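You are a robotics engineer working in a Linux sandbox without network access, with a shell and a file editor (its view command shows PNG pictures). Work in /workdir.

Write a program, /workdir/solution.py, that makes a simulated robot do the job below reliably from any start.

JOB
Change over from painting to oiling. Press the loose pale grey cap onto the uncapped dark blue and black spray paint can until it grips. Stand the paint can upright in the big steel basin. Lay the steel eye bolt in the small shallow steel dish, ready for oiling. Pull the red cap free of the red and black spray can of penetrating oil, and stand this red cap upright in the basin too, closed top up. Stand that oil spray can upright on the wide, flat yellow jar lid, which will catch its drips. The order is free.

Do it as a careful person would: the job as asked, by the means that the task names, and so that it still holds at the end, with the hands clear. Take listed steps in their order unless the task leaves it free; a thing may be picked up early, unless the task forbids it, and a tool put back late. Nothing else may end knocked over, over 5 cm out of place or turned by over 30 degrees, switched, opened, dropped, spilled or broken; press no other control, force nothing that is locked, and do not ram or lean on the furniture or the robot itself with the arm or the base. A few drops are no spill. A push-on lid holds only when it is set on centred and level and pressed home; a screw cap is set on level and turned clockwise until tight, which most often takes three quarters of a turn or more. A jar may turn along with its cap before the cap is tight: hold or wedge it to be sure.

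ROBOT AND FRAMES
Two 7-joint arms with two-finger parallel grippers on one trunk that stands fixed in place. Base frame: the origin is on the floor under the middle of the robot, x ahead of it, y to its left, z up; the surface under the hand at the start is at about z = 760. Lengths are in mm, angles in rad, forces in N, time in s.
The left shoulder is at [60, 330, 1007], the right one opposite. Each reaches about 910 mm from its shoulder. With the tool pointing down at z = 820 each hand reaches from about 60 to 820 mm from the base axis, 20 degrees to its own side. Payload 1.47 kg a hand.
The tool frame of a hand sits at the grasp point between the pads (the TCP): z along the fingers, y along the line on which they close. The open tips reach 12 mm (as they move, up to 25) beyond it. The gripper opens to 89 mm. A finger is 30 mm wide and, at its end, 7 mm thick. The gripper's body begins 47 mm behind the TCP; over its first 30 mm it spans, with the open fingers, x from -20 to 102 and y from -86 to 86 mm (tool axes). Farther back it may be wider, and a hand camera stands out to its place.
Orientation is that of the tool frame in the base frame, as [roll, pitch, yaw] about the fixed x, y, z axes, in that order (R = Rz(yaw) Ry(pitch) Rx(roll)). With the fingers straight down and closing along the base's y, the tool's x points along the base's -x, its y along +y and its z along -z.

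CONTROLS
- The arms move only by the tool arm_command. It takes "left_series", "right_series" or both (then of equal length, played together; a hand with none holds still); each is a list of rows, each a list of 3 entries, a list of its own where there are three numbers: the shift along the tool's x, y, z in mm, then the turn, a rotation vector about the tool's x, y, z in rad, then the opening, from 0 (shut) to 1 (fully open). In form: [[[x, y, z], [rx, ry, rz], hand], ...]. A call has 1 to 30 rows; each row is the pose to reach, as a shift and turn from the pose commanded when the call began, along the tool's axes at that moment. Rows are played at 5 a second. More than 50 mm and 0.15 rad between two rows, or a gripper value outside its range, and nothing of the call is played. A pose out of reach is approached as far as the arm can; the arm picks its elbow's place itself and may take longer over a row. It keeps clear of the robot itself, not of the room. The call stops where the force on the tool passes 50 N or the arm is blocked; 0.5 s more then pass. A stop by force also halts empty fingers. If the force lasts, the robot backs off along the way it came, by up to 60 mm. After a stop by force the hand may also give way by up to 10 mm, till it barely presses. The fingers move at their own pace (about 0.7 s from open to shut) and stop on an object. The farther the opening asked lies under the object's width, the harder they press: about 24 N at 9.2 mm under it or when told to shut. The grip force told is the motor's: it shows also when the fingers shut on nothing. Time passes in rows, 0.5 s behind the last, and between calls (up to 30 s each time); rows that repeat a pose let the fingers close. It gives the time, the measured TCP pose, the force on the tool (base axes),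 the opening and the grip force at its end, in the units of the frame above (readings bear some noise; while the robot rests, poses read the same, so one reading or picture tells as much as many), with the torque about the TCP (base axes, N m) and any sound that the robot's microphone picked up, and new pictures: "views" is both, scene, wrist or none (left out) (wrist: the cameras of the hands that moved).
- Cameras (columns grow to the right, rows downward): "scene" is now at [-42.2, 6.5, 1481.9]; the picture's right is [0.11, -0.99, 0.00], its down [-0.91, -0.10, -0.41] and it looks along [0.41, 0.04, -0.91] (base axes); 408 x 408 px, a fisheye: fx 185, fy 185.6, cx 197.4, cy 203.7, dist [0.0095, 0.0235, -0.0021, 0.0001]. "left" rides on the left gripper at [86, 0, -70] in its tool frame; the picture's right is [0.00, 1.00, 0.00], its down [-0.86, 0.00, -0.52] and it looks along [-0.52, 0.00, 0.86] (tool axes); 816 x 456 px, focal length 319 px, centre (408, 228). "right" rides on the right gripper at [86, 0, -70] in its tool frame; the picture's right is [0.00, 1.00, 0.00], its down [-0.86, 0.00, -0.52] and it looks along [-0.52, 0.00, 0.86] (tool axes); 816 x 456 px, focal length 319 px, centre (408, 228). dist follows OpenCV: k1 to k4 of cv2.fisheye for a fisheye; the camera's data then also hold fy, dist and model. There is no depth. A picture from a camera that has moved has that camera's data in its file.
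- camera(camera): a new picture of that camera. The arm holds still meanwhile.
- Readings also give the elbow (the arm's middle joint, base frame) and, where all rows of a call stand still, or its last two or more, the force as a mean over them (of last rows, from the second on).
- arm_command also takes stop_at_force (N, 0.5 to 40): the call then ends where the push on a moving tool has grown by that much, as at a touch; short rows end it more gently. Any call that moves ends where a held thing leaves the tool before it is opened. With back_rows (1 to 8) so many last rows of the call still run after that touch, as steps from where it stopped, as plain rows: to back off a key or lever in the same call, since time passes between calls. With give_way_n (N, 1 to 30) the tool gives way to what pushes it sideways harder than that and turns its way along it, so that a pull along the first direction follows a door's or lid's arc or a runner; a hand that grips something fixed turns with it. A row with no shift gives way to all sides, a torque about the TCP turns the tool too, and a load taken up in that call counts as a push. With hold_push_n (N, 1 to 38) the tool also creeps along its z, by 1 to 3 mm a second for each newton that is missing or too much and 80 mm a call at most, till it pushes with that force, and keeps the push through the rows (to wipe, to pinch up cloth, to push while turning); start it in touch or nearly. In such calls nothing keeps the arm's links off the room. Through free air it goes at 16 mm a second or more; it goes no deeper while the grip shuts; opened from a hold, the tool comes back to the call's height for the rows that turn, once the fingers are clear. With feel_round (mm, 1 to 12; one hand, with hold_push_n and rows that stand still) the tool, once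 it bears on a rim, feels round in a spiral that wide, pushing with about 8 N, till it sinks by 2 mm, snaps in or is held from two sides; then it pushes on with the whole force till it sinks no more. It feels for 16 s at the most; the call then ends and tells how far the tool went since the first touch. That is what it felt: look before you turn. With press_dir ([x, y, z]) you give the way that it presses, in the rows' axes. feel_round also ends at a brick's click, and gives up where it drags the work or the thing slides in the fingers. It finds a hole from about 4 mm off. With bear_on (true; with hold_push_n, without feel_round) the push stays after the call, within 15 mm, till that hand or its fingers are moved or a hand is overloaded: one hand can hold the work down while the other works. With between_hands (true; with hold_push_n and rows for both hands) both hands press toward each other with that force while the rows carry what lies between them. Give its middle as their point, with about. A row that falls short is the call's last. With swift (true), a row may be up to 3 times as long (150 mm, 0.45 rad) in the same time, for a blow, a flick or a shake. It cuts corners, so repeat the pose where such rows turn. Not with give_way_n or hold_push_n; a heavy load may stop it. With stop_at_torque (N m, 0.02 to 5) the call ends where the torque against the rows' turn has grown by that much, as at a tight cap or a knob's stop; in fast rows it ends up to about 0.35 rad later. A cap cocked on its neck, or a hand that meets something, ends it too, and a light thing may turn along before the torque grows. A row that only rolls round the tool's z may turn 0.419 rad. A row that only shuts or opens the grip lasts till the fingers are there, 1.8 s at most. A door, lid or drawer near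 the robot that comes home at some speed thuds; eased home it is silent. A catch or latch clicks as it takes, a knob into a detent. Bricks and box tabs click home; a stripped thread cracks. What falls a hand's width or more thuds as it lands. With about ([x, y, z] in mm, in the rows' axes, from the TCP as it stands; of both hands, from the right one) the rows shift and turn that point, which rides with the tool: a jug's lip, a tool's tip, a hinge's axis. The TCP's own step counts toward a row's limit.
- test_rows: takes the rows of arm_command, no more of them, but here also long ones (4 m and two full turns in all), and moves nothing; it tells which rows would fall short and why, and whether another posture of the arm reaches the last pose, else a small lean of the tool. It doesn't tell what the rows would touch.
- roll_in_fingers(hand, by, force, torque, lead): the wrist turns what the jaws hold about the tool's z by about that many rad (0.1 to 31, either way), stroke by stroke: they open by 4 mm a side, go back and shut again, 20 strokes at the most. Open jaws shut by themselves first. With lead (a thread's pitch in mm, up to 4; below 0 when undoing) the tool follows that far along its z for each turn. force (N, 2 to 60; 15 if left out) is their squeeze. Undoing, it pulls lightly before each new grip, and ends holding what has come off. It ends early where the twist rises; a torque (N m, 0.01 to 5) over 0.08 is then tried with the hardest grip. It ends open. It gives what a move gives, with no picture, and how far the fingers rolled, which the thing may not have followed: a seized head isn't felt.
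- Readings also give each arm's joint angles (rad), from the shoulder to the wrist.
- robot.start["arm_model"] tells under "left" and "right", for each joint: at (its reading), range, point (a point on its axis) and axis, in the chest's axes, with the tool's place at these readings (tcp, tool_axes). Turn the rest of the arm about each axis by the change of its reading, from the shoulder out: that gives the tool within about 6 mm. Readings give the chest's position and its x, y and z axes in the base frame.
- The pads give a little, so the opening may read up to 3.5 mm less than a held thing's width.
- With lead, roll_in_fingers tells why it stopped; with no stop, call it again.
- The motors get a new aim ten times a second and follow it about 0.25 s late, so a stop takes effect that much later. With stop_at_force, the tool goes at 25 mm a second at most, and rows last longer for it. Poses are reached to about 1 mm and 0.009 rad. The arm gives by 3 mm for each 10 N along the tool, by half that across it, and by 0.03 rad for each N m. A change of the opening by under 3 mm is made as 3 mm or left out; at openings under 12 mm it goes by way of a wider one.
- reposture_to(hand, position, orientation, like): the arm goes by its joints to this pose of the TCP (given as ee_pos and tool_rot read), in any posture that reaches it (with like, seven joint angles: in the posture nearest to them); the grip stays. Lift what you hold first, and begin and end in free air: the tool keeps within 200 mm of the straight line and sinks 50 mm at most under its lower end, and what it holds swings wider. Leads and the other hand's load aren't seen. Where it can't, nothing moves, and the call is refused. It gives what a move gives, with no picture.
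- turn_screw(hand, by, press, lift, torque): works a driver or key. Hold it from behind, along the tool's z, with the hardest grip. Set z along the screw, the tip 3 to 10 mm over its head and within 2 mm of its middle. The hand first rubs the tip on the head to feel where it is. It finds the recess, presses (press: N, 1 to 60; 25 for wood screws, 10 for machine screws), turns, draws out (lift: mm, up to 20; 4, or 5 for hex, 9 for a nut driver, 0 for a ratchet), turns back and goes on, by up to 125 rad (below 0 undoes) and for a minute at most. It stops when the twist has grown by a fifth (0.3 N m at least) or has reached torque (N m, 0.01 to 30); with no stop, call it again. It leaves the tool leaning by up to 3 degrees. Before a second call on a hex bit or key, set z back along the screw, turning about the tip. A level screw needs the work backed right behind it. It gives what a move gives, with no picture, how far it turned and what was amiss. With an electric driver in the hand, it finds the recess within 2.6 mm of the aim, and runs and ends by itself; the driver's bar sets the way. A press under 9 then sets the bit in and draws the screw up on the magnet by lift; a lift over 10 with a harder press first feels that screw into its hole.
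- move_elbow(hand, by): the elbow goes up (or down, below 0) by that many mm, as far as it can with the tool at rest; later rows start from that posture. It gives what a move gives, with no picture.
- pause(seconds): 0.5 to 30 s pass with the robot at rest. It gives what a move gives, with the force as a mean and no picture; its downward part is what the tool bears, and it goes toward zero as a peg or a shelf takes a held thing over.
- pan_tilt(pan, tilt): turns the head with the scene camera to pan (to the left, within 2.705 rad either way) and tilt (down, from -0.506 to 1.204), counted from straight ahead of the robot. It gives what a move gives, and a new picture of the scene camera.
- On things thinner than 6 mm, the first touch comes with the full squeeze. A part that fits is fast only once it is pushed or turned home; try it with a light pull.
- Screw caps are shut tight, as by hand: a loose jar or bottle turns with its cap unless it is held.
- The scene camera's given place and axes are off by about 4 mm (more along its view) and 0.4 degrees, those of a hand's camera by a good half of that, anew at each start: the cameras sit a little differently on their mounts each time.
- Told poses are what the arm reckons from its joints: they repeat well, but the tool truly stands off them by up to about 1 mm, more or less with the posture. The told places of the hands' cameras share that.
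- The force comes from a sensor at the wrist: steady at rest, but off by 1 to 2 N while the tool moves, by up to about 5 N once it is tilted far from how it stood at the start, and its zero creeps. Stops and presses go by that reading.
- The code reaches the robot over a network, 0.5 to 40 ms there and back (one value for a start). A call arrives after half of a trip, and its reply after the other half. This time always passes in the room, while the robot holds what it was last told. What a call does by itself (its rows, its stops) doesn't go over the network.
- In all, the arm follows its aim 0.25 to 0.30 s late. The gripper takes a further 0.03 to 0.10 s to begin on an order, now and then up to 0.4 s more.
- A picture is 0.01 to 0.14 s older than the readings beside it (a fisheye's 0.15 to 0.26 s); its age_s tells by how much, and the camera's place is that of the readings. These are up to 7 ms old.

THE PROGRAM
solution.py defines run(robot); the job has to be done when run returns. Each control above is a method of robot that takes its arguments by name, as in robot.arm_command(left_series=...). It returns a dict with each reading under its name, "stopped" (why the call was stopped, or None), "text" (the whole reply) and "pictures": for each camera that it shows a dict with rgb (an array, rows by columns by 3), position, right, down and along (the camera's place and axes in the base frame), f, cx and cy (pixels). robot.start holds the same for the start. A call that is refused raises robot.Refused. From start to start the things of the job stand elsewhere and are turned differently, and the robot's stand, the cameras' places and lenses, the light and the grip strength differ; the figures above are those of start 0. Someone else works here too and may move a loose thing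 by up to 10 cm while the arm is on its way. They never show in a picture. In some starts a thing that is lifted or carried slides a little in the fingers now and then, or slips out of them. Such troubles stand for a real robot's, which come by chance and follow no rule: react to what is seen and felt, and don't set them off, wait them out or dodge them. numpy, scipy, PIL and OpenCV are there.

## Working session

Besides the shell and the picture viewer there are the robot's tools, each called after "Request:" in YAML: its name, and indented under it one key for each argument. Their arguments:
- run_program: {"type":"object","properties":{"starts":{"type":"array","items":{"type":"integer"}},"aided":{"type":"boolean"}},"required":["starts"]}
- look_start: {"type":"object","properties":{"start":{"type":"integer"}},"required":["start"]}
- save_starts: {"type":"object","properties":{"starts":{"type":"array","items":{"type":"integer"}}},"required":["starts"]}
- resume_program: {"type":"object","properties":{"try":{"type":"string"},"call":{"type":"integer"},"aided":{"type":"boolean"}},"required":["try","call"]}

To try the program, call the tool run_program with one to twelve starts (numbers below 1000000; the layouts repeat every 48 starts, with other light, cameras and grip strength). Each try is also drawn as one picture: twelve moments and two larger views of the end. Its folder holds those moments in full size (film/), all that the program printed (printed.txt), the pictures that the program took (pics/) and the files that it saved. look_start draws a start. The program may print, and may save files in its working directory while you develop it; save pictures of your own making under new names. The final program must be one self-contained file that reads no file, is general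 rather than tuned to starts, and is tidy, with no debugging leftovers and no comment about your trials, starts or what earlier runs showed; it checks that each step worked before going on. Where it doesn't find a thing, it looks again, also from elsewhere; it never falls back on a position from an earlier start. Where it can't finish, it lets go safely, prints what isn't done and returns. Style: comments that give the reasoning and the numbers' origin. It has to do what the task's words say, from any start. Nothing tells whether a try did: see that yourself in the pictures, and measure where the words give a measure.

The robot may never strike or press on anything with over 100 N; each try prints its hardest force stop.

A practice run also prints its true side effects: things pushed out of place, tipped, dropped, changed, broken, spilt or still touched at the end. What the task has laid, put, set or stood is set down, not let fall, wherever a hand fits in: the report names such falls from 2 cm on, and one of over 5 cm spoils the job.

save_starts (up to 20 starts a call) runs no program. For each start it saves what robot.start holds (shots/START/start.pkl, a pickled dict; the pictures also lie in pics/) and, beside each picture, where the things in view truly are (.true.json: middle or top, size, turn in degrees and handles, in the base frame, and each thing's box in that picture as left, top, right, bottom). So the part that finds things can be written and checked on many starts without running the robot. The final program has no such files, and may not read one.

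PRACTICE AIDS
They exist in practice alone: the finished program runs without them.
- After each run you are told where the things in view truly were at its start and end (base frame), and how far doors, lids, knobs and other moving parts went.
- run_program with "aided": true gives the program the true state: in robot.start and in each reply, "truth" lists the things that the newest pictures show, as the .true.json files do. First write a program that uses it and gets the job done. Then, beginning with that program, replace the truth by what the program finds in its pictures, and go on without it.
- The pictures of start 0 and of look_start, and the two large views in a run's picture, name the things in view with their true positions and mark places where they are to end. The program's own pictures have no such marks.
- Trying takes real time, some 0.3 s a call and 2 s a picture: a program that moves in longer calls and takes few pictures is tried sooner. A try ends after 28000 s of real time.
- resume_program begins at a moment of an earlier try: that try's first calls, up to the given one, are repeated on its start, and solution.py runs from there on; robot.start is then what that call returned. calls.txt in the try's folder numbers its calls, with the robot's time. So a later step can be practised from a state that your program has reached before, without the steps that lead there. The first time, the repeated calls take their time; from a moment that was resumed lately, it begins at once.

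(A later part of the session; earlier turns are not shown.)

```bash
cd /workdir; cat src/4_plan.py
```

```text
# ---------------------------------------------------------------------------
# Planning: grasps, places to set down, and ways between them.  Room and reach
# decide what may be done; the weights in the costs only rank what remains.
# ---------------------------------------------------------------------------

HEADINGS = np.arange(-180, 180, 15) * DEG
LEANS = np.array([20, 10, 30, 0, 40, 50, -20]) * DEG  # best first: 20 gives view and reach
STAND_OFF = 95.0  # from this far back the camera has the thing in the middle of its picture
CLOSE_BY = 60.0  # from this far back the tips are still clear of a can's nozzle
LEAST_ROOM = 5.0  # twice the error of a place seen from close by
GOOD_ROOM = 25.0
TIGHT_ROOM = 12.0  # a load passes things this closely only where GOOD_ROOM would mean going over them
MIDDLE = 540, 30  # both hands reach here with ease, and the left one also from the side
MOST_ACROSS = 270.0  # any farther over the middle and a hand would near the parked one
ROOM_COST = 0.08  # per mm under GOOD_ROOM, against 1 for each radian of wrist turn

# A place for a load: its base, an extra cost, and the bearing of its axis where that matters.
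Spot = namedtuple("Spot", "base cost bearing", defaults=(0.0, None))
# A way to take a thing: grasp(thing) gives the pose for the thing as it was last seen.
Pick = namedtuple("Pick", "cost arm grasp")
NO_PICK = Pick(np.inf, None, None)


def grasp_opening(thing):
    """The bolt is taken with narrow jaws, as the tips then no longer advance while shutting."""
    return 26.0 if thing.kind == "eye bolt" else FULL_OPENING


def by_its_ends(load):
    return abs(load.axis[1]) > 0.7


def held_width(load):
    if by_its_ends(load):
        return load.shape.length
    return 2 * (BOLT_RADIUS if load.kind == "eye bolt" else load.shape.radius)


def release_opening(load):
    """Seven to spare on each side; wider jaws would come near a vessel's wall."""
    return held_width(load) + 14


def grip_point(thing):
    upside_down = thing.toppled and not thing.lying
    return thing.at(thing.shape.length - thing.shape.grip if upside_down else thing.shape.grip)


def grasps(thing):
    """Groups of grasp poses, the best group first; in a group the thing sits alike in the hand."""
    place = grip_point(thing)
    if not thing.lying:
        return [np.array([[*place, 0, lean, heading] for heading in HEADINGS]) for lean in LEANS]
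    if thing.toppled:  # held at its middle, it stays level
        groups = [np.array([[*thing.middle, 0, lean * DEG, bearing(thing.axis * sense)]])
                  for lean in (0, 12, -12) for sense in (1, -1)]
        if thing.kind in CAP_OF.values():
            # A cap that has rolled against something can only be taken by its ends.  Set off
            # from the axis like this, a pad of 30 by 37 bears on the rim from corner to corner.
            ends = np.array([[*thing.middle, 0, lean * DEG, bearing(thing.axis) + turn * DEG]
                             for lean in (15, 30, 45) for turn in (90, -90)])
            groups += list(shifted(ends, rotation(ends) @ [-17.7, 0, -19])[:, None])
        return groups
    # A small lean only serves to reach a far bolt; the tips must still get under its middle.
    groups = []
    for lean in 0, 12, -12, 24, -24:
        for heading in bearing(thing.axis), bearing(-thing.axis):
            pose = np.array([0, 0, 0, 0, lean * DEG, heading])
            tips = placed(hand_points(grasp_opening(thing)), pose)
            pose[:3] = place - tip_reach(0) * rotation(pose)[:, 2]
            pose[2] = place[2] - BOLT_RADIUS + 1 - tips[:, 2].min()
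            groups.append(pose[None])
    return groups


def unwound(arm, poses):
    """The poses with headings within half a turn of outward, as the wrist can take them."""
    poses = np.array(poses)
    outward = arm.chain.outward(poses)
    poses[..., 5] = outward + wrap(poses[..., 5] - outward)
    return poses


def room(arm, poses, points, things, wrist_up=False, wrist_play=0):
    """The clearance of hand and wrist at each pose; below zero where it cannot be taken."""
    flat = poses.reshape(-1, 6)
    joints, reached = arm.chain.solve(flat, wrist_up)
    hand, wrist = placed(points, flat), arm.chain.wrist_points(joints)
    lowest = np.where(points[:, 2] > -40, BENCH - 3, BENCH + 15)  # only the fingers may come near the bench
    reached &= (hand[..., 2] > lowest).all(1) & (wrist[..., 2].min(1) > BENCH + 30)
    # The robot keeps the wrist off its trunk and its other shoulder.
    reached &= (apart(wrist, [0, 0]).min(1) > 150) & (apart(wrist, arm.chain.shoulder * [1, -1, 1]).min(1) > 170)
    for pose in arm.unreached:
        reached &= (apart(flat, pose) > 60) | (abs(wrap(flat[:, 3:] - pose[3:])).max(1) > 12 * DEG)
    least = np.minimum(clearance(hand, things), clearance(wrist, things) - wrist_play)
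    return np.where(reached, least, -1).reshape(poses.shape[:-1])


def price(arm, poses, rooms):
    """The cost of each pose: for a turned wrist, for little room, and for crossing to the other side."""
    twist = abs(poses[:, 5] - arm.chain.outward(poses))
    across = np.maximum(0, -arm.sign * poses[:, 1])
    cost = twist + ROOM_COST * np.maximum(0, GOOD_ROOM - rooms) + (across / 150) ** 2
    return np.where((rooms >= LEAST_ROOM) & (across < MOST_ACROSS), cost, np.inf)


def raised(arm, pose):
    """A pose over this one at which the hand clears everything, drawn in as far as reach needs."""
    hanging = pose[2] - placed(arm.points(), pose)[:, 2].min()
    high = shifted(pose, UP * max(0, TRAVEL_HEIGHT - 25 + hanging - pose[2]))
    tries = shifted(np.tile(high, (12, 1)), np.arange(12)[:, None] * -20 * level(arm.chain.outward(pose)))
    return tries[np.argmax(arm.chain.solve(tries)[1])]


def room_behind(poses, opening, things):
    """The clearance on the way along the fingers, in steps too short to pass through a vessel's wall."""
    way = np.stack([backed(poses, distance) for distance in np.arange(15, STAND_OFF, 15)], 1)
    return clearance(placed(hand_points(opening), way), things).min(1)


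def grasp_rooms(arm, poses, opening, things):
    """The clearance at the grasps, on the way in along the fingers, and above that.

    As long as it still looks, the hand is wide open.
    """
    far = np.stack([backed(poses, CLOSE_BY), backed(poses, STAND_OFF)], 1)
    wide = hand_points(FULL_OPENING)
    return np.min([room(arm, poses, hand_points(opening), things), room_behind(poses, opening, things),
                   room(arm, far, wide, things).min(1),
                   clearance(placed(wide, shifted(far[:, 1], 60 * UP)), things)], 0)


def carry_lift(load, points, things, margin):
    """How far the points must rise for the load to be carried there.

    Things get 8 more than the bench, so a load that has slid nearly on to the bench still clears them.
    """
    return lift_needed(points, things, margin, spare=8) + load.shape.carry


def best_placement(arm, load, spots, things, near):
    """The pose that sets the load on one of the spots at least cost from the near pose, and that cost."""
    # Whether it stands or lies, the load is set down as it was taken up.
    lean = near[4] if by_its_ends(load) else math.atan2(load.axis[0], -load.axis[2])
    lean -= round((lean - near[4]) / (90 * DEG)) * 90 * DEG
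    poses, extra = [], []
    for spot in spots:
        headings = np.r_[near[5], HEADINGS]
        if spot.bearing is not None:
            headings = [near[5] + spot.bearing - bearing(load.out_of_tool(near).axis)]
        for heading in headings:
            pose = np.array([0, 0, 0, 0, lean, heading])
            poses.append(shifted(pose, spot.base - load.out_of_tool(pose).base))
            extra.append(spot.cost)
    poses = unwound(arm, np.reshape(poses, (-1, 6)))
    if not len(poses):
        return None, np.inf
    opening, body = release_opening(load), placed(load.points(), poses)
    over = shifted(poses, np.maximum(0, carry_lift(load, body, things, TIGHT_ROOM))[:, None] * UP)
    way = np.stack([poses, over, backed(poses, STAND_OFF)], 1)
    rooms = np.minimum(room(arm, way, hand_points(opening), things).min(1), room_behind(poses, opening, things))
    # What the load stands on is not in its way, so only things reaching above its foot count.
    body[..., 2] = np.maximum(body[..., 2], body[..., 2].min(1, keepdims=True) + 12)
    fits = clearance(body, [thing for thing in things if CAP_OF.get(thing.kind) != load.kind])
    costs = price(arm, poses, np.minimum(rooms, np.where(fits > 8, 1e3, fits))) + extra
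    costs += 0.6 * abs(poses[:, 5] - near[5]) + apart(poses, near) / 150
    return poses[np.argmin(costs)], costs.min()


def best_pick(arms, thing, spots, things):
    """The best grasp from which the same hand can also set the thing on one of the spots."""
    best = NO_PICK
    for group, candidates in enumerate(grasps(thing)):
        if best.cost < 1 + 0.3 * group:
            break
        for arm in arms:
            poses = unwound(arm, candidates)
            costs = price(arm, poses, grasp_rooms(arm, poses, grasp_opening(thing), things))
            costs[arm.chain.solve(poses)[0][:, 5] < Chain.LEAST_PITCH] = np.inf
            index = np.argmin(costs)
            cost = costs[index] + 0.3 * group + apart(thing.foot, arm.chain.shoulder) / 1000
            if cost < best.cost:
                load = thing.into_tool(poses[index])
                cost += best_placement(arm, load, spots, things, poses[index])[1]
            if cost < best.cost:
                best = Pick(cost, arm, lambda seen, group=group, index=index: grasps(seen)[group][index])
    return best


def tipping_grasps(thing):
    """Grasps from which the hand can roll a toppled thing a quarter turn, the way its fingers point.

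    One that lies then stands on its foot; one that is upside down then lies.
    """
    ways = [bearing(-thing.axis)] if thing.lying else HEADINGS[::2]
    return np.array([[*grip_point(thing), 0, sense * lean * DEG, way + (sense < 0) * np.pi]
                     for lean in (45, 55, 35, 65, 25) for sense in (1, -1) for way in ways])


def tipping_path(thing, grasp, count):
    """The poses of that quarter turn.  It is made about the leading edge, which bears a can's weight."""
    sense = np.sign(grasp[4])
    way = sense * level(grasp[5])
    edge = thing.base + way * (thing.shape.length / 2 if thing.lying else thing.shape.radius)
    turns = np.linspace(0, 90 * DEG, count)
    poses = np.tile(grasp, (count, 1))
    poses[:, :3] = edge + Rotation.from_rotvec(turns[:, None] * np.cross(UP, way)).apply(grasp[:3] - edge)
    poses[:, 2] += 8 * (turns / turns[-1]) ** 2  # it ends just clear of the bench, to be set down by feel
    poses[:, 4] -= sense * turns
    return poses


def best_tipping(arms, thing, things, inland):
    """The best grasp for a quarter turn of a toppled thing where it is."""
    best = NO_PICK
    for arm in arms:
        poses = unwound(arm, tipping_grasps(thing))
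        paths = np.array([tipping_path(thing, pose, 10) for pose in poses])
        bodies = np.array([placed(thing.into_tool(path[0]).points(), path) for path in paths])
        way = np.concatenate([paths, backed(paths[:, -1:], STAND_OFF)], 1)
        # In so wide a swing the arm may pick a posture with the wrist well off the one reckoned here.
        rooms = np.min([grasp_rooms(arm, poses, FULL_OPENING, things), clearance(bodies, things).min(1),
                        room(arm, way, hand_points(FULL_OPENING), things, wrist_play=45).min(1),
                        room_behind(paths[:, -1], FULL_OPENING, things), inland(bodies[:, -1]).min(1) + 20], 0)
        # Leaning backward, the camera is low and sees the thing poorly on the way in.
        costs = price(arm, poses, rooms) + abs(abs(poses[:, 4]) - 45 * DEG) + 2 * np.maximum(0, -poses[:, 4])
        if costs.min() < best.cost:
            best = Pick(costs.min(), arm, lambda seen, index=np.argmin(costs): tipping_grasps(seen)[index])
    return best


def raking_poses(bolt):
    """Poses at which the shut fingers have their lowest edge in the bolt's eye, just under its middle."""
    poses = np.array([[0, 0, 0, 0, lean * DEG, heading] for lean in (45, 55, 35) for heading in HEADINGS])
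    return shifted(poses, bolt.foot - UP - placed(box([-15], [0], [tip_reach(0)]), poses)[:, 0])


def best_raking(arms, bolt, things, inland):
    """The hand's pose and the stroke that draw the bolt to where it has most room and is in easy reach."""
    strokes = np.vstack([length * level(HEADINGS[::2]) for length in (40, 80)])
    spaces = clearance(bolt.points() + np.linspace(0, strokes, 5)[:, :, None], things)
    ends = bolt.middle + strokes
    gains = np.minimum(spaces[-1], 100) - apart(ends, MIDDLE) / 4
    free = spaces[1:].min(0) > np.minimum(spaces[0], LEAST_ROOM)
    free &= inland(ends) > min(0, inland(bolt.middle) - 30)  # not far beyond where the bench is known
    for stroke in strokes[free][np.argsort(-gains[free])]:
        best = NO_PICK
        for arm in arms:
            poses = unwound(arm, raking_poses(bolt))
            rooms = np.min([grasp_rooms(arm, shifted(poses, part * stroke), 0, things) for part in (0, 0.5, 1)], 0)
            # Drawn backward, the slanting fingers hold the eye down as they pull.
            costs = price(arm, poses, rooms) + level(poses[:, 5]) @ unit(stroke) + abs(poses[:, 4] - 45 * DEG)
            if costs.min() < best.cost:
                best = Pick(costs.min(), arm, lambda seen, index=np.argmin(costs): raking_poses(seen)[index])
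        if best.arm:
            return best, stroke
    return NO_PICK, None


def carry_path(arm, end, things, inland):
    """A way for the load to the end's place that stays as low as it can.

    A low load does little harm should it slip, so a way round a tall thing is
    preferred to one over it.  The way ends above the end, or at it if that is high enough.
    """
    start, points = arm.pose, arm.points()
    aside = np.cross(UP, level(bearing(end[:3] - start[:3])))
    vias = [start + (end - start) / 2]
    if apart(start, end) > 60:
        vias += [shifted(start + (end - start) * part, aside * swerve)
                 for swerve in (70, -70, 140, -140, 220, -220) for part in (0.25, 0.5, 0.75)]
    ways = []
    for via in vias[:1] + [via for via in vias[1:] if inland(via) > 20]:
        poses = np.vstack([start, between([start, via, end], 15)])
        along = np.r_[0, np.cumsum(apart(poses[1:], poses[:-1]))]
        cloud = placed(points, poses)
        lowest = poses[:, 2] + carry_lift(arm.load, cloud, [], 0)
        # Rise in good time: flat for a step either side of an obstacle, then down at two in one.
        fall = 2 * np.maximum(0, abs(along[:, None] - along) - 16)
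        for margin, penalty in (GOOD_ROOM, 0), (TIGHT_ROOM, 200):
            need = poses[:, 2] + carry_lift(arm.load, cloud, things, margin)
            need[-1] = max(need[-1], end[2])
            heights = (need - fall).max(1)
            cost = along[-1] + np.trapezoid(heights - lowest, along) / 25 + penalty
            ways.append((cost, np.c_[poses[:, :2], heights, poses[:, 3:]]))
    for _, poses in sorted(ways, key=lambda way: way[0]):
        # In passing the elbow may open a little more, and where the load hangs now it is clear already.
        if arm.chain.solve(poses, slack=15)[1][2:].all():
            return poses
    raise Trouble(f"no way to carry the {arm.load.kind}")


SideHold = namedtuple("SideHold", "cost hold pull")
HOLD_HEIGHT = 85.0  # the pads lie on the can's body, well under the other hand's tips
HOLD_LEAN = 78 * DEG  # any steeper and the holding hand's camera would hang over the cap
PULL = 50.0  # the cap's rim, 130 up the can, must rise over the nozzle at 162


def hold_pose(can, heading):
    """The TCP stops 4 short of the axis, which keeps the palm well off the can."""
    return backed([*can.at(HOLD_HEIGHT), 0, HOLD_LEAN, heading], 4)


def plan_uncapping(left, right, can, things):
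    """Poses at which the left hand holds the can from the side and the right pulls its cap."""
    holds = np.array([hold_pose(can, heading) for heading in np.arange(-105, -44, 10) * DEG])
    off = backed(holds, STAND_OFF + 25)
    high = off.copy()
    high[:, 2] = left.home[2]
    way = np.stack([holds, off, (off + high) / 2, high], 1)
    hold_rooms = room(left, way, hand_points(FULL_OPENING), things, wrist_up=True).min(1)
    best = SideHold(np.inf, None, None)
    for hold, hold_room in zip(holds, hold_rooms):
        if hold_room < GOOD_ROOM:
            continue
        # Facing the holding hand, the pulling hand has its fingers to either side of it.
        pulls = unwound(right, [[*can.at(can.shape.grip), 0, lean * DEG, hold[5] + np.pi + turn * DEG]
                                for lean in (10, 20, 30) for turn in (-40, -20, 0)])
        holder = cKDTree(placed(hand_points(FULL_OPENING), hold))
        rooms = np.minimum(grasp_rooms(right, pulls, FULL_OPENING, things),
                           room(right, shifted(pulls, PULL * UP), hand_points(FULL_OPENING), things))
        hands_apart = holder.query(placed(hand_points(FULL_OPENING), pulls))[0].min(1)
        costs = price(right, pulls, np.where(hands_apart > GOOD_ROOM, rooms, -1))
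        costs += abs(hold[5] + 75 * DEG) + abs(wrap(pulls[:, 5] - hold[5] - np.pi)) * 1.5
        best = min(best, SideHold(costs.min(), hold, pulls[np.argmin(costs)]), key=lambda plan: plan.cost)
    return best if best.hold is not None else None
```

```bash
cd /workdir; sed -n 1,300p src/5_job.py
```

```text
# ---------------------------------------------------------------------------
# The job
# ---------------------------------------------------------------------------

SEAT = 147.5  # height of the grey cap's rim on the paint can
BASIN_SPREAD = 39.0  # cap and can stand this far off the middle: 12 apart, 5 inside the flat of the floor
# How far off the middle a thing counts as in place.  A can or cap has 52 of play
# in the basin and 23 on the lid; a bolt within 45 lies inside the dish's wall at 65.
IN_BASIN, ON_LID, IN_DISH = 56.0, 18.0, 45.0
LEAST_WEIGHT = 1.4  # N; the cans weigh 2.8 and 3.9, a cap next to nothing
TOUCH = 4.0  # N; the force reads up to 2 N off while the hand moves
# For a hand on its own side: x, y, height over the bench and lean.  From the first
# the two cameras see all that is in reach; the others look behind things.
VIEWPOINTS = (500, 220, 380, 35), (380, 60, 330, 20), (650, 80, 330, 30), (470, 450, 330, 25)
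ELBOW_ROOM = 200.0  # a can farther than this from a thing is not in the way of a hand that takes it
TRIES = 8  # of one part of the job before it is given up
ROUNDS = 60  # the job takes 6 or 7 when nothing goes wrong

# A part of the job.  ready: what it needs is known and stands.  waits: it is better done later.
Part = namedtuple("Part", "words done ready action waits", defaults=(False,))


class Job:
    def __init__(self, robot):
        readings = dict(robot.start)
        self.left, self.right = self.arms = [Arm(robot, side, readings) for side in ("left", "right")]
        self.scene = Scene(self.arms)
        self.things = self.scene.things
        self.cap_grips = False
        self.misses = 0  # how often a thing was not where the hand came for it
        self.unplaced = set()  # wherever these fell, they are yet to be set down by hand

    # -- moving about and looking ------------------------------------------

    def others(self, *names):
        return [thing for name, thing in self.things.items() if name not in names]

    def travel(self, arm, pose):
        """Takes an empty hand up over everything, across, and down to the pose."""
        self.park(self.right if arm is self.left else self.left)
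        if arm.awkward:
            self.park(arm)  # this sets its posture right
        arm.move(raised(arm, arm.pose), raised(arm, pose), pose)

    def park(self, arm):
        if not arm.parked:
            arm.opening = FULL_OPENING
            high = raised(arm, arm.pose)
            with suppress(FellShort):  # an arm that has folded up gets free only by its joints
                arm.move(high, raised(arm, np.r_[high[:2], arm.home[2:5], high[5]]))
            arm.reposture(arm.home)
            arm.parked = True

    def look(self, arm, need=None):
        """Takes a picture; the plan is void if a thing has moved or the needed one is not seen."""
        before = dict(self.things)
        self.scene.look(arm)
        if need and need not in self.scene.seen:
            self.scene.lost.add(need)
            self.misses += 1
            raise Trouble(f"the {need} is not where it was")
        for name, new in self.things.items():
            if new.kind != before[name].kind or np.linalg.norm(new.foot - before[name].foot) > 20:
                raise Changed(f"the {name} has moved")

    def survey(self, views=()):
        """Looks over the bench with each hand, and from more places as long as something is missing."""
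        views = list(views)
        # A look-alike that has misled the search would do so again from the same place.
        first = max(0, self.misses - 1) if self.scene.missing() else 0
        for index, (x, y, height, lean) in enumerate(np.roll(VIEWPOINTS, -first, 0)):
            if index and not self.scene.missing():
                break
            for arm in self.arms:
                self.travel(arm, np.array([x, arm.sign * y, BENCH + height, 0, lean * DEG, 0]))
                views.append(self.scene.look(arm))
            # A poor match will do only when no viewpoint has shown a better one.
            self.scene.search(views, SURE if index + 1 < len(VIEWPOINTS) else FOUND)

    # -- taking, carrying and setting down ---------------------------------

    def inland(self, points):
        """How far inside the area that the job's things span; there the bench is sure to be bare."""
        sides = ConvexHull(self.scene.ground).equations
        return -(points[..., :2] @ sides[:, :2].T + sides[:, 2]).max(-1)

    def free_spots(self, name):
        """Bare places for a thing, the best first."""
        grid = box(np.arange(250, 800, 30), np.arange(-300, 400, 30), [BENCH])  # what is in easy reach
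        outside = np.all([apart(grid, thing.middle) > thing.shape.radius for thing in self.others(name)], 0)
        grid = grid[outside & (self.inland(grid) > 45)]
        space = clearance(grid[:, None], self.others(name)) - SHAPES[name].radius
        costs = apart(grid, MIDDLE) / 100 + ROOM_COST * np.maximum(0, 50 - space)
        return [Spot(grid[i], costs[i]) for i in np.argsort(costs) if space[i] > GOOD_ROOM]

    def approach(self, name, pick, opening=FULL_OPENING):
        """Brings the hand to the thing with that opening, correcting its aim by looks from ever closer."""
        def aim():
            return unwound(arm, pick.grasp(self.things[name]))

        arm = pick.arm
        if arm is None:
            raise OutOfReach(name)
        arm.opening = FULL_OPENING
        off = backed(aim(), STAND_OFF)
        high = raised(arm, off)
        self.travel(arm, high)
        if high[2] - off[2] > 50:  # see that nothing has come into the way before going down
            self.look(arm)
        for distance in STAND_OFF, CLOSE_BY:
            arm.move(backed(aim(), distance))
            self.look(arm, need=name)
        grasp = aim()
        if grasp_rooms(arm, grasp[None], opening, self.others(name))[0] < LEAST_ROOM / 2:
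            raise Trouble(f"there is no room for the hand at the {name}")
        arm.opening = opening
        arm.move(backed(grasp, CLOSE_BY - 8), within=1.2)
        if name == "eye bolt":  # the bench itself gives the height
            if not arm.feel(shifted(grasp, 8 * UP), TOUCH, 5.0):
                arm.feel(shifted(grasp, -5 * UP), TOUCH / 2)
            arrived = arm.pose[2] < grasp[2] + 2.5
            arm.move(shifted(arm.pose, 1.0 * UP))
        else:
            arrived = not arm.feel(grasp, TOUCH, 5.0)
        if not arrived:
            arm.move(backed(grasp, STAND_OFF))
            raise Trouble(f"the fingers met something on their way round the {name}")
        if name != "eye bolt":  # shutting on a can that was moved meanwhile could knock it over
            try:
                self.look(arm, need=name)
            except Trouble:
                arm.move(backed(grasp, STAND_OFF))
                raise

    def grip(self, name, pick):
        """Gets hold of a thing.  Returns the arm."""
        self.approach(name, pick, grasp_opening(self.things[name]))
        arm, thing = pick.arm, self.things[name]
        width = held_width(thing.into_tool(arm.pose))
        arm.tare = arm.read("contact_force")[2]
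        arm.set_opening(width - FULL_SQUEEZE)
        if not arm.grips or arm.gap > width + 3:
            self.release(arm, grasp_opening(thing))
            self.scene.lost.add(name)
            raise Trouble(f"the fingers missed the {name}")
        arm.load = self.things.pop(name).into_tool(arm.measured())
        arm.load.foot[1] -= arm.load.middle[1]  # the fingers have centred it
        return arm

    def take(self, name, goal):
        """Picks the thing up with a grasp that also suits the goal.  Returns the arm."""
        arm = self.grip(name, best_pick(self.arms, self.things[name], goal(), self.others(name)))
        self.unplaced.discard(name)
        # What is taken by its ends may lie under the basin's flare, so it is drawn out along the fingers.
        way = -rotation(arm.pose)[:, 2] if by_its_ends(arm.load) else UP
        arm.move(shifted(arm.pose, arm.load.shape.carry * way / way[2]))
        self.weigh(arm)
        return arm

    def carry(self, arm, path):
        """Moves with a load.  A can that slid down on to something would be dragged till
        it tips, so it goes slowly and a change in its weight stops the move."""
        if name_of(arm.load.kind) not in CAP_OF:
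            return arm.move(*path)
        arm.play(between([arm.pose, *path], CARRY_STEP), stop_at_force=TOUCH / 2)
        self.weigh(arm)

    def weigh(self, arm):
        """Checks that a can still hangs in the fingers."""
        name = name_of(arm.load.kind)
        if name not in CAP_OF or arm.weight > LEAST_WEIGHT:
            return
        # Either it has slid down on to something, or only its cap is left in the fingers.
        can, high = arm.load.out_of_tool(arm.pose), arm.pose
        foot = np.r_[can.foot[:2], BENCH]
        if "pop" not in arm.heard and arm.feel(shifted(high, -10 * UP), TOUCH):
            can.foot[2] += lift_needed(can.points(), self.others(), LEAST_ROOM)
            if can.foot[2] > BENCH + 1:  # left on a rim or an edge it would topple, so it goes on as it hangs
                arm.load = can.into_tool(high)
                return arm.move(shifted(high, can.shape.carry * UP))
            self.scene.put(Thing(can.kind, foot))
            self.release(arm, FULL_OPENING)
            raise Dropped(can.kind, arm)
        arm.move(high)
        if can.kind != name and arm.weight < LEAST_WEIGHT:
            self.leave_can(name, arm, foot)
            self.cap_grips &= name != "paint can"
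            raise Trouble(f"the {CAP_OF[name]} came off by itself")

    def leave_can(self, name, arm, foot):
        """Notes that the hand holds only the cap, and that its can stands bare."""
        can, cap = arm.load, CAP_OF[name]
        self.scene.put(Thing(name, foot))
        arm.load = Thing(cap, can.at(can.shape.length - SHAPES[cap].length), can.axis)

    def bring(self, arm, goal, target=None, short=0.0):
        """Carries the load to just over its goal, looking on the way.  Returns the final pose.

        With short, the hand stops that far before the goal, where its load does not hide it.
        """
        for _ in range(12):
            end, cost = best_placement(arm, arm.load, goal(), self.others(), arm.pose)
            if not np.isfinite(cost):
                raise OutOfReach(name_of(arm.load.kind))
            stop = shifted(end, -short * level(end[5]))
            stop[2] += max(0, carry_lift(arm.load, placed(arm.points(), end), self.others(), TIGHT_ROOM))
            if apart(arm.pose, stop) < 15 and abs(arm.pose[3:] - stop[3:]).max() < 0.15 \
                    and (target is None or target in self.scene.seen):
                return end
            path = carry_path(arm, stop, self.others(), self.inland)
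            leg = np.cumsum(apart(path[1:], path[:-1])) < 200  # look again after this much way
            self.carry(arm, path[np.r_[True, leg]])
            self.scene.look(arm)
            if target in self.scene.lost:
                raise Trouble(f"the {target} is not where it was")
        raise Trouble(f"the place for the {arm.load.kind} could not be made out")

    def lower(self, arm, end, slide=MOST_SLIDE):
        """Goes over the end pose and down; tells whether the load came to bear there, allowing for a slide."""
        arm.move(np.r_[end[:2], arm.pose[2], end[3:]], within=1.0)
        arm.feel(shifted(end, 10 * UP), TOUCH, 5.0)
        return arm.feel(shifted(end, -12 * UP), TOUCH / 2) and arm.pose[2] - end[2] < slide

    def release(self, arm, opening):
        arm.load = None
        arm.set_opening(opening)
        arm.move(backed(arm.pose, STAND_OFF))

    def let_go(self, arm, end):
        """Leaves the load where the end pose has it, and sees that it stays there."""
        name = self.scene.put(arm.load.out_of_tool(end).settled())
        self.release(arm, release_opening(arm.load))
        self.look(arm, need=name)

    def set_down(self, arm, goal, target=None):
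        """Carries the load to its goal and lets go once it is seen and felt to stand there."""
        for _ in range(3):
            end = self.bring(arm, goal, target)
            over = np.r_[end[:2], arm.pose[2], end[3:]]
            before = self.things.get(target)
            bears = self.lower(arm, end)
            self.scene.look(arm)
            stayed = not target or (target not in self.scene.lost and apart(self.things[target].foot, before.foot) < 10)
            if bears and stayed:
                return self.let_go(arm, end)
            arm.move(over)
        raise Trouble(f"the {arm.load.kind} did not come to rest as it should")

    def transfer(self, name, goal, target=None):
        self.set_down(self.take(name, goal), goal, target)

    def bring_nearer(self, name):
        """Moves a thing to the middle of the bench, where both hands can get at it."""
        spots = [spot for spot in self.free_spots(name) if apart(spot.base, self.things[name].foot) > 50]
        self.transfer(name, lambda: spots[:8])

    def clear_way_to(self, name):
        """Moves the nearest standing can away from a thing that no hand can get at."""
        known = self.scene.known()
        cans = [can for can in CAP_OF if can != name and {can, name} <= set(known) and not known[can].toppled
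                and apart(known[can].foot, known[name].middle) < ELBOW_ROOM]
        if not cans:
            raise OutOfReach(name)
        can = min(cans, key=lambda can: apart(known[can].foot, known[name].middle))
        spots = sorted(self.free_spots(can), key=lambda spot: -apart(spot.base, known[name].middle))
        self.transfer(can, lambda: [Spot(spot.base, rank / 3) for rank, spot in enumerate(spots[:48:4])])

    def make_room_for_tipping(self, name):
        """Lays a toppled thing at the place, and in the direction, in which it is most easily rolled."""
        thing, others = self.things[name], self.others(name)
        goals = []
        for spot in self.free_spots(name)[:20:2]:
            for way in HEADINGS[::3] if thing.lying else [None]:
                moved = Thing(thing.kind, thing.foot, thing.axis if way is None else level(way))
                moved.foot += spot.base - moved.base
                cost = best_tipping(self.arms, moved, others, self.inland).cost
                goals += [Spot(spot.base, cost + spot.cost / 2, way)] if np.isfinite(cost) else []
        self.transfer(name, lambda: goals)

    def set_upright(self, name):
        """Rolls a toppled thing a quarter turn toward upright."""
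        pick = best_tipping(self.arms, self.things[name], self.others(name), self.inland)
        if pick.arm is None:
            return self.make_room_for_tipping(name)
        arm = self.grip(name, pick)
        path = tipping_path(arm.load.out_of_tool(arm.measured()), arm.pose, 30)
        end = shifted(path[-1], -8 * UP)
        # As the hand tilts its force reads up to 5 N off, and a can's weight of 4 N comes on to it.
        if arm.play(path, stop_at_force=12) or not self.lower(arm, end):
            raise Trouble(f"the {name} did not roll as it should")
        self.let_go(arm, end)

    # -- the parts of the job ----------------------------------------------

    def basin_spots(self, name):
        basin = self.things["basin"]
        floor = basin.at(basin.shape.floor)
        # Each takes the side away from the other, which leaves that one room and the shorter way in.
        rival = self.things.get("paint can" if name == "red cap" else "red cap", basin)
        # The hand has most room when it faces straight in or out, so the sides match its headings.
```

```bash
cd /workdir; sed -n 300,570p src/5_job.py
```

```text
        # The hand has most room when it faces straight in or out, so the sides match its headings.
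        away = HEADINGS[np.argmax(level(HEADINGS) @ (floor - rival.foot))]
        return [Spot(floor + BASIN_SPREAD * level(away + turn), 1 - math.cos(turn))
                for turn in np.arange(12) * 30 * DEG]

    def uncap_oil_can(self):
        can = self.things["oil can"]
        plan = plan_uncapping(self.left, self.right, can, self.others("oil can"))
        if plan is None:
            return self.make_room_for_uncapping()
        left, right = self.arms
        heading = plan.hold[5]
        off = backed(plan.hold, STAND_OFF + 25)
        high = np.r_[off[:2], left.home[2], off[3:]]
        self.park(right)
        self.park(left)
        left.reposture(high, wrist_up=True)
        try:
            self.look(left)
            for distance in STAND_OFF + 25, CLOSE_BY + 5:
                left.move(backed(hold_pose(self.things["oil can"], heading), distance))
                self.look(left, need="oil can")
            # From the side 1 N tips the can, too little to feel, so the hand
            # looks on in steps too short to push it over should it be moved.
            hold = hold_pose(self.things["oil can"], heading)
            for distance in 44, 22, 0:
                left.move(backed(hold, distance))
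                self.look(left, need="oil can")
            left.set_opening(2 * can.shape.radius - FULL_SQUEEZE)
            if not left.grips:
                raise Trouble("the fingers missed the oil can")
            self.pull_cap(plan.pull)
        finally:
            if abs(left.pose[2] - off[2]) < 40:
                left.set_opening(FULL_OPENING)
            left.move(np.r_[off[:2], max(off[2], left.pose[2]), off[3:]], high)
            left.reposture(left.home)
            left.parked = True
        self.set_down(right, lambda: self.basin_spots("red cap"), "basin")

    def pull_cap(self, pull):
        left, right = self.arms
        off = backed(pull, STAND_OFF)
        right.move(raised(right, off), off)
        try:
            self.look(right)
            can = self.things["oil can"]
            pull[:3] = can.at(can.shape.grip)
            # The holding fingers have centred the can between them.
            across = rotation(left.pose)[:, 1]
            pull[:3] += across * (across @ (left.measured()[:3] - pull[:3]))
            right.move(backed(pull, CLOSE_BY - 8), within=1.2)
            if right.feel(pull, TOUCH, 5.0):
                raise Trouble("the fingers met something on their way round the red cap")
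            right.tare = right.read("contact_force")[2]
            right.set_opening(2 * can.shape.radius - FULL_SQUEEZE)
            # The two arms together give about 2 mm for each newton, so the way must be long.
            stopped = right.play(between([pull, shifted(pull, 0.8 * PULL * UP)], 2.0))
            right.heard.clear()  # this pop is not the grey cap's
            if stopped or abs(right.weight) > 5:  # a free cap pulls with next to nothing
                right.move(pull)
                raise Trouble("the red cap did not come free")
            if not right.grips:
                self.scene.lost.add("oil can")
                raise Trouble("the fingers lost the red cap")
        except Trouble:
            right.set_opening(FULL_OPENING)
            right.move(off)
            raise
        right.load = self.things["oil can"].into_tool(pull)
        self.leave_can("oil can", right, [*pull[:2], can.foot[2]])
        right.move(shifted(pull, (PULL + 15) * UP))

    def make_room_for_uncapping(self):
        for spot in self.free_spots("oil can"):
            moved = Thing("capped oil can", spot.base)
            if plan_uncapping(self.left, self.right, moved, self.others("oil can")) \
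                    and apart(spot.base, self.things["oil can"].foot) > 20:
                return self.transfer("oil can", lambda: [spot])
        raise OutOfReach("oil can")

    def cap_paint_can(self):
        def seat():
            return [Spot(self.things["paint can"].at(SEAT))]

        try:
            arm = self.take("grey cap", seat)
            end = self.bring(arm, seat, "paint can", short=70)
        except OutOfReach:
            self.empty_hands()
            return self.bring_nearer("paint can")
        can = self.things["paint can"]
        over = np.r_[end[:2], arm.pose[2], end[3:]]
        arm.move(over)
        self.scene.look(arm)  # a last check, for the cap's rim must not come down on the nozzle
        if "paint can" in self.scene.lost or apart(self.things["paint can"].foot, can.foot) > 8:
            raise Changed("the paint can has moved")
        if not self.lower(arm, end, slide=26):  # on the nozzle the rim would stop 31 too high
            arm.move(over)
            raise Trouble("the cap did not go over the paint can's dome")
        # The cap snaps on at about 12 N; pushed much harder, it would slide in the fingers.
        # Stretched out, the arm gives by 1 mm for each newton, so the way must be long.
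        arm.heard.clear()
        arm.feel(shifted(arm.pose, -33 * UP), 17, 1.5)
        self.cap_grips = "snap" in arm.heard
        self.scene.put(Thing("capped paint can", can.foot))
        self.release(arm, FULL_OPENING)
        self.look(arm, need="paint can")

    def press_cap_home(self):
        """Presses with the fingertips on a cap that sits on its can but was not heard to snap."""
        can = self.things["paint can"]
        pick = best_pick(self.arms, can, [Spot(can.base)], self.others("paint can"))
        self.approach("paint can", pick)
        arm, can, press = pick.arm, self.things["paint can"], pick.arm.pose
        arm.move(backed(press, STAND_OFF))
        arm.set_opening(25)
        points = placed(hand_points(25), press)
        tips = points[points[:, 2] < points[:, 2].min() + 1].mean(0)
        press = shifted(press, can.at(can.shape.length) - tips)
        arm.move(shifted(press, 15 * UP), within=1.0)
        pressed = arm.feel(shifted(press, -45 * UP), 24, 3.0)  # twice what the snap takes
        arm.move(shifted(press, 50 * UP))
        if not pressed:
            raise Trouble("the fingertips missed the grey cap")
        self.cap_grips = True  # lifting the can by its cap puts this to the test

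    def stand_in_basin(self, name):
        if self.in_basin("paint can"):  # beside the tall can no hand can reach the floor
            return self.bring_nearer("paint can")
        try:
            self.transfer(name, lambda: self.basin_spots(name), "basin")
        except OutOfReach:
            if any(arm.load for arm in self.arms):
                raise
            if self.within("red cap", "basin", BASIN_SPREAD - 8) and name == "paint can":
                return self.stand_in_basin("red cap")  # it stands too near the middle
            self.bring_nearer(name)

    def put_in_middle(self, name, target):
        self.transfer(name, lambda: [Spot(self.things[target].at(SHAPES[target].floor))], target)

    def lay_bolt_in_dish(self):
        try:
            self.put_in_middle("eye bolt", "dish")
        except OutOfReach:
            if any(arm.load for arm in self.arms):
                raise
            self.rake_bolt()

    def rake_bolt(self):
        """Draws the bolt by its eye out of a place where the fingers cannot get round it."""
        pick, stroke = best_raking(self.arms, self.things["eye bolt"], self.others("eye bolt"), self.inland)
        self.approach("eye bolt", pick, opening=0)
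        arm = pick.arm
        arm.feel(shifted(arm.pose, stroke), 2 * TOUCH, 5.0)
        arm.move(shifted(arm.pose, 10 * UP), backed(arm.pose, STAND_OFF))
        arm.set_opening(FULL_OPENING)
        self.scene.put(Thing("eye bolt", self.things["eye bolt"].foot + stroke, -unit(stroke)))
        self.look(arm, need="eye bolt")

    # -- what is done ------------------------------------------------------

    def within(self, name, vessel, distance):
        known = self.scene.known()
        return (name in known and vessel in known and name not in self.unplaced and not known[name].toppled
                and apart(known[name].middle, known[vessel].foot) < distance)

    def in_basin(self, name):
        return self.within(name, "basin", IN_BASIN)

    def parts(self):
        """The parts of the job, in the order in which they are best done."""
        known = self.scene.known()
        kinds = {thing.kind for thing in known.values() if not thing.toppled}
        capped = "capped paint can" in kinds and self.cap_grips

        def have(*wanted):
            return kinds.issuperset(wanted)

        return [
            *(Part(f"stand the {name} up again", False, True, lambda name=name: self.set_upright(name))
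              for name in sorted(known) if known[name].toppled),
            Part("pull the red cap off the oil can", have("oil can"),
                 have("capped oil can", "basin"), self.uncap_oil_can),
            Part("stand the red cap in the basin", self.in_basin("red cap"),
                 have("red cap", "basin"), lambda: self.stand_in_basin("red cap")),
            Part("stand the oil can on the yellow lid",
                 have("oil can") and self.within("oil can", "yellow lid", ON_LID),
                 have("oil can", "yellow lid"), lambda: self.put_in_middle("oil can", "yellow lid")),
            Part("set the grey cap on the paint can", have("capped paint can"),
                 have("grey cap", "paint can"), self.cap_paint_can),
            Part("press the grey cap home", capped, have("capped paint can"), self.press_cap_home),
            Part("stand the paint can in the basin", self.in_basin("paint can"),
                 capped and have("basin"), lambda: self.stand_in_basin("paint can"),
                 waits=not self.in_basin("red cap")),
            Part("lay the eye bolt in the dish", self.within("eye bolt", "dish", IN_DISH),
                 have("eye bolt", "dish"), self.lay_bolt_in_dish),
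        ]

    # -- the whole ---------------------------------------------------------

    def empty_hands(self):
        """Sets down whatever is held: on a free spot, or if that fails where the hand is."""
        for arm in self.arms:
            if arm.load:
                spots = self.free_spots(name_of(arm.load.kind))[:10]
                self.attempt(lambda: self.set_down(arm, lambda: spots))
            if arm.load:
                arm.feel(shifted(arm.pose, (lift_needed(placed(arm.points(), arm.pose)) - 5) * UP), TOUCH)
                self.release(arm, release_opening(arm.load))

    def attempt(self, action):
        """Returns the trouble that the action met, if any."""
        try:
            action()
        except Trouble as trouble:
            print(f"  {trouble}")
            if isinstance(trouble, Dropped):
                self.unplaced.add(name_of(trouble.kind))
                self.scene.fallen[name_of(trouble.kind)] = trouble.arm.pose[:3]
                self.cap_grips &= trouble.kind != "capped paint can"  # the jolt may have loosened it
                trouble.arm.set_opening(FULL_OPENING)
                trouble.arm.call("pause", seconds=2)  # time for it to come to rest
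            return trouble
        return None

    def perform(self, action):
        """Attempts an action and sees to it that the hands are empty afterwards."""
        trouble = self.attempt(action)
        self.attempt(self.empty_hands)
        for arm in self.arms:
            self.cap_grips &= "pop" not in arm.heard
            arm.heard.clear()
        return trouble

    def begin(self):
        views = [self.scene.look(arm) for arm in self.arms]
        for arm in self.arms:
            self.park(arm)
        self.survey(views)

    def work(self):
        """Does the job.  Returns the parts that are not done."""
        tries, put_off = Counter(), Counter()
        surveyed = not self.attempt(self.begin)
        for _ in range(ROUNDS):
            todo = [part for part in self.parts() if part.ready and not part.done and tries[part.words] < TRIES]
            if not surveyed and (not todo or self.scene.missing() and tries["search"] < TRIES):
                surveyed = not self.attempt(self.survey)
                tries["search"] += bool(self.scene.missing())
                continue
            if not todo:
                break
            # A part that waits goes first only once the others have been put off three times.
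            part = min(todo, key=lambda part: put_off[part.words] + 2.5 * part.waits)
            print(f"Next: {part.words}")
            trouble, surveyed = self.perform(part.action), False
            tries[part.words] += 0.5 if isinstance(trouble, (Changed, Dropped)) else 1  # mere bad luck counts half
            if isinstance(trouble, OutOfReach):
                put_off[part.words] += 1  # another part may clear the way; if none has, a can is moved aside
                if put_off[part.words] > 1 and not self.perform(lambda: self.clear_way_to(trouble.name)):
                    self.perform(part.action)
        for arm in self.arms:
            self.attempt(lambda: self.park(arm))
        return [part.words for part in self.parts() if not part.done]


def run(robot):
    undone = Job(robot).work()
    print("Not done: " + "; ".join(undone) if undone else "The job is done.")
```

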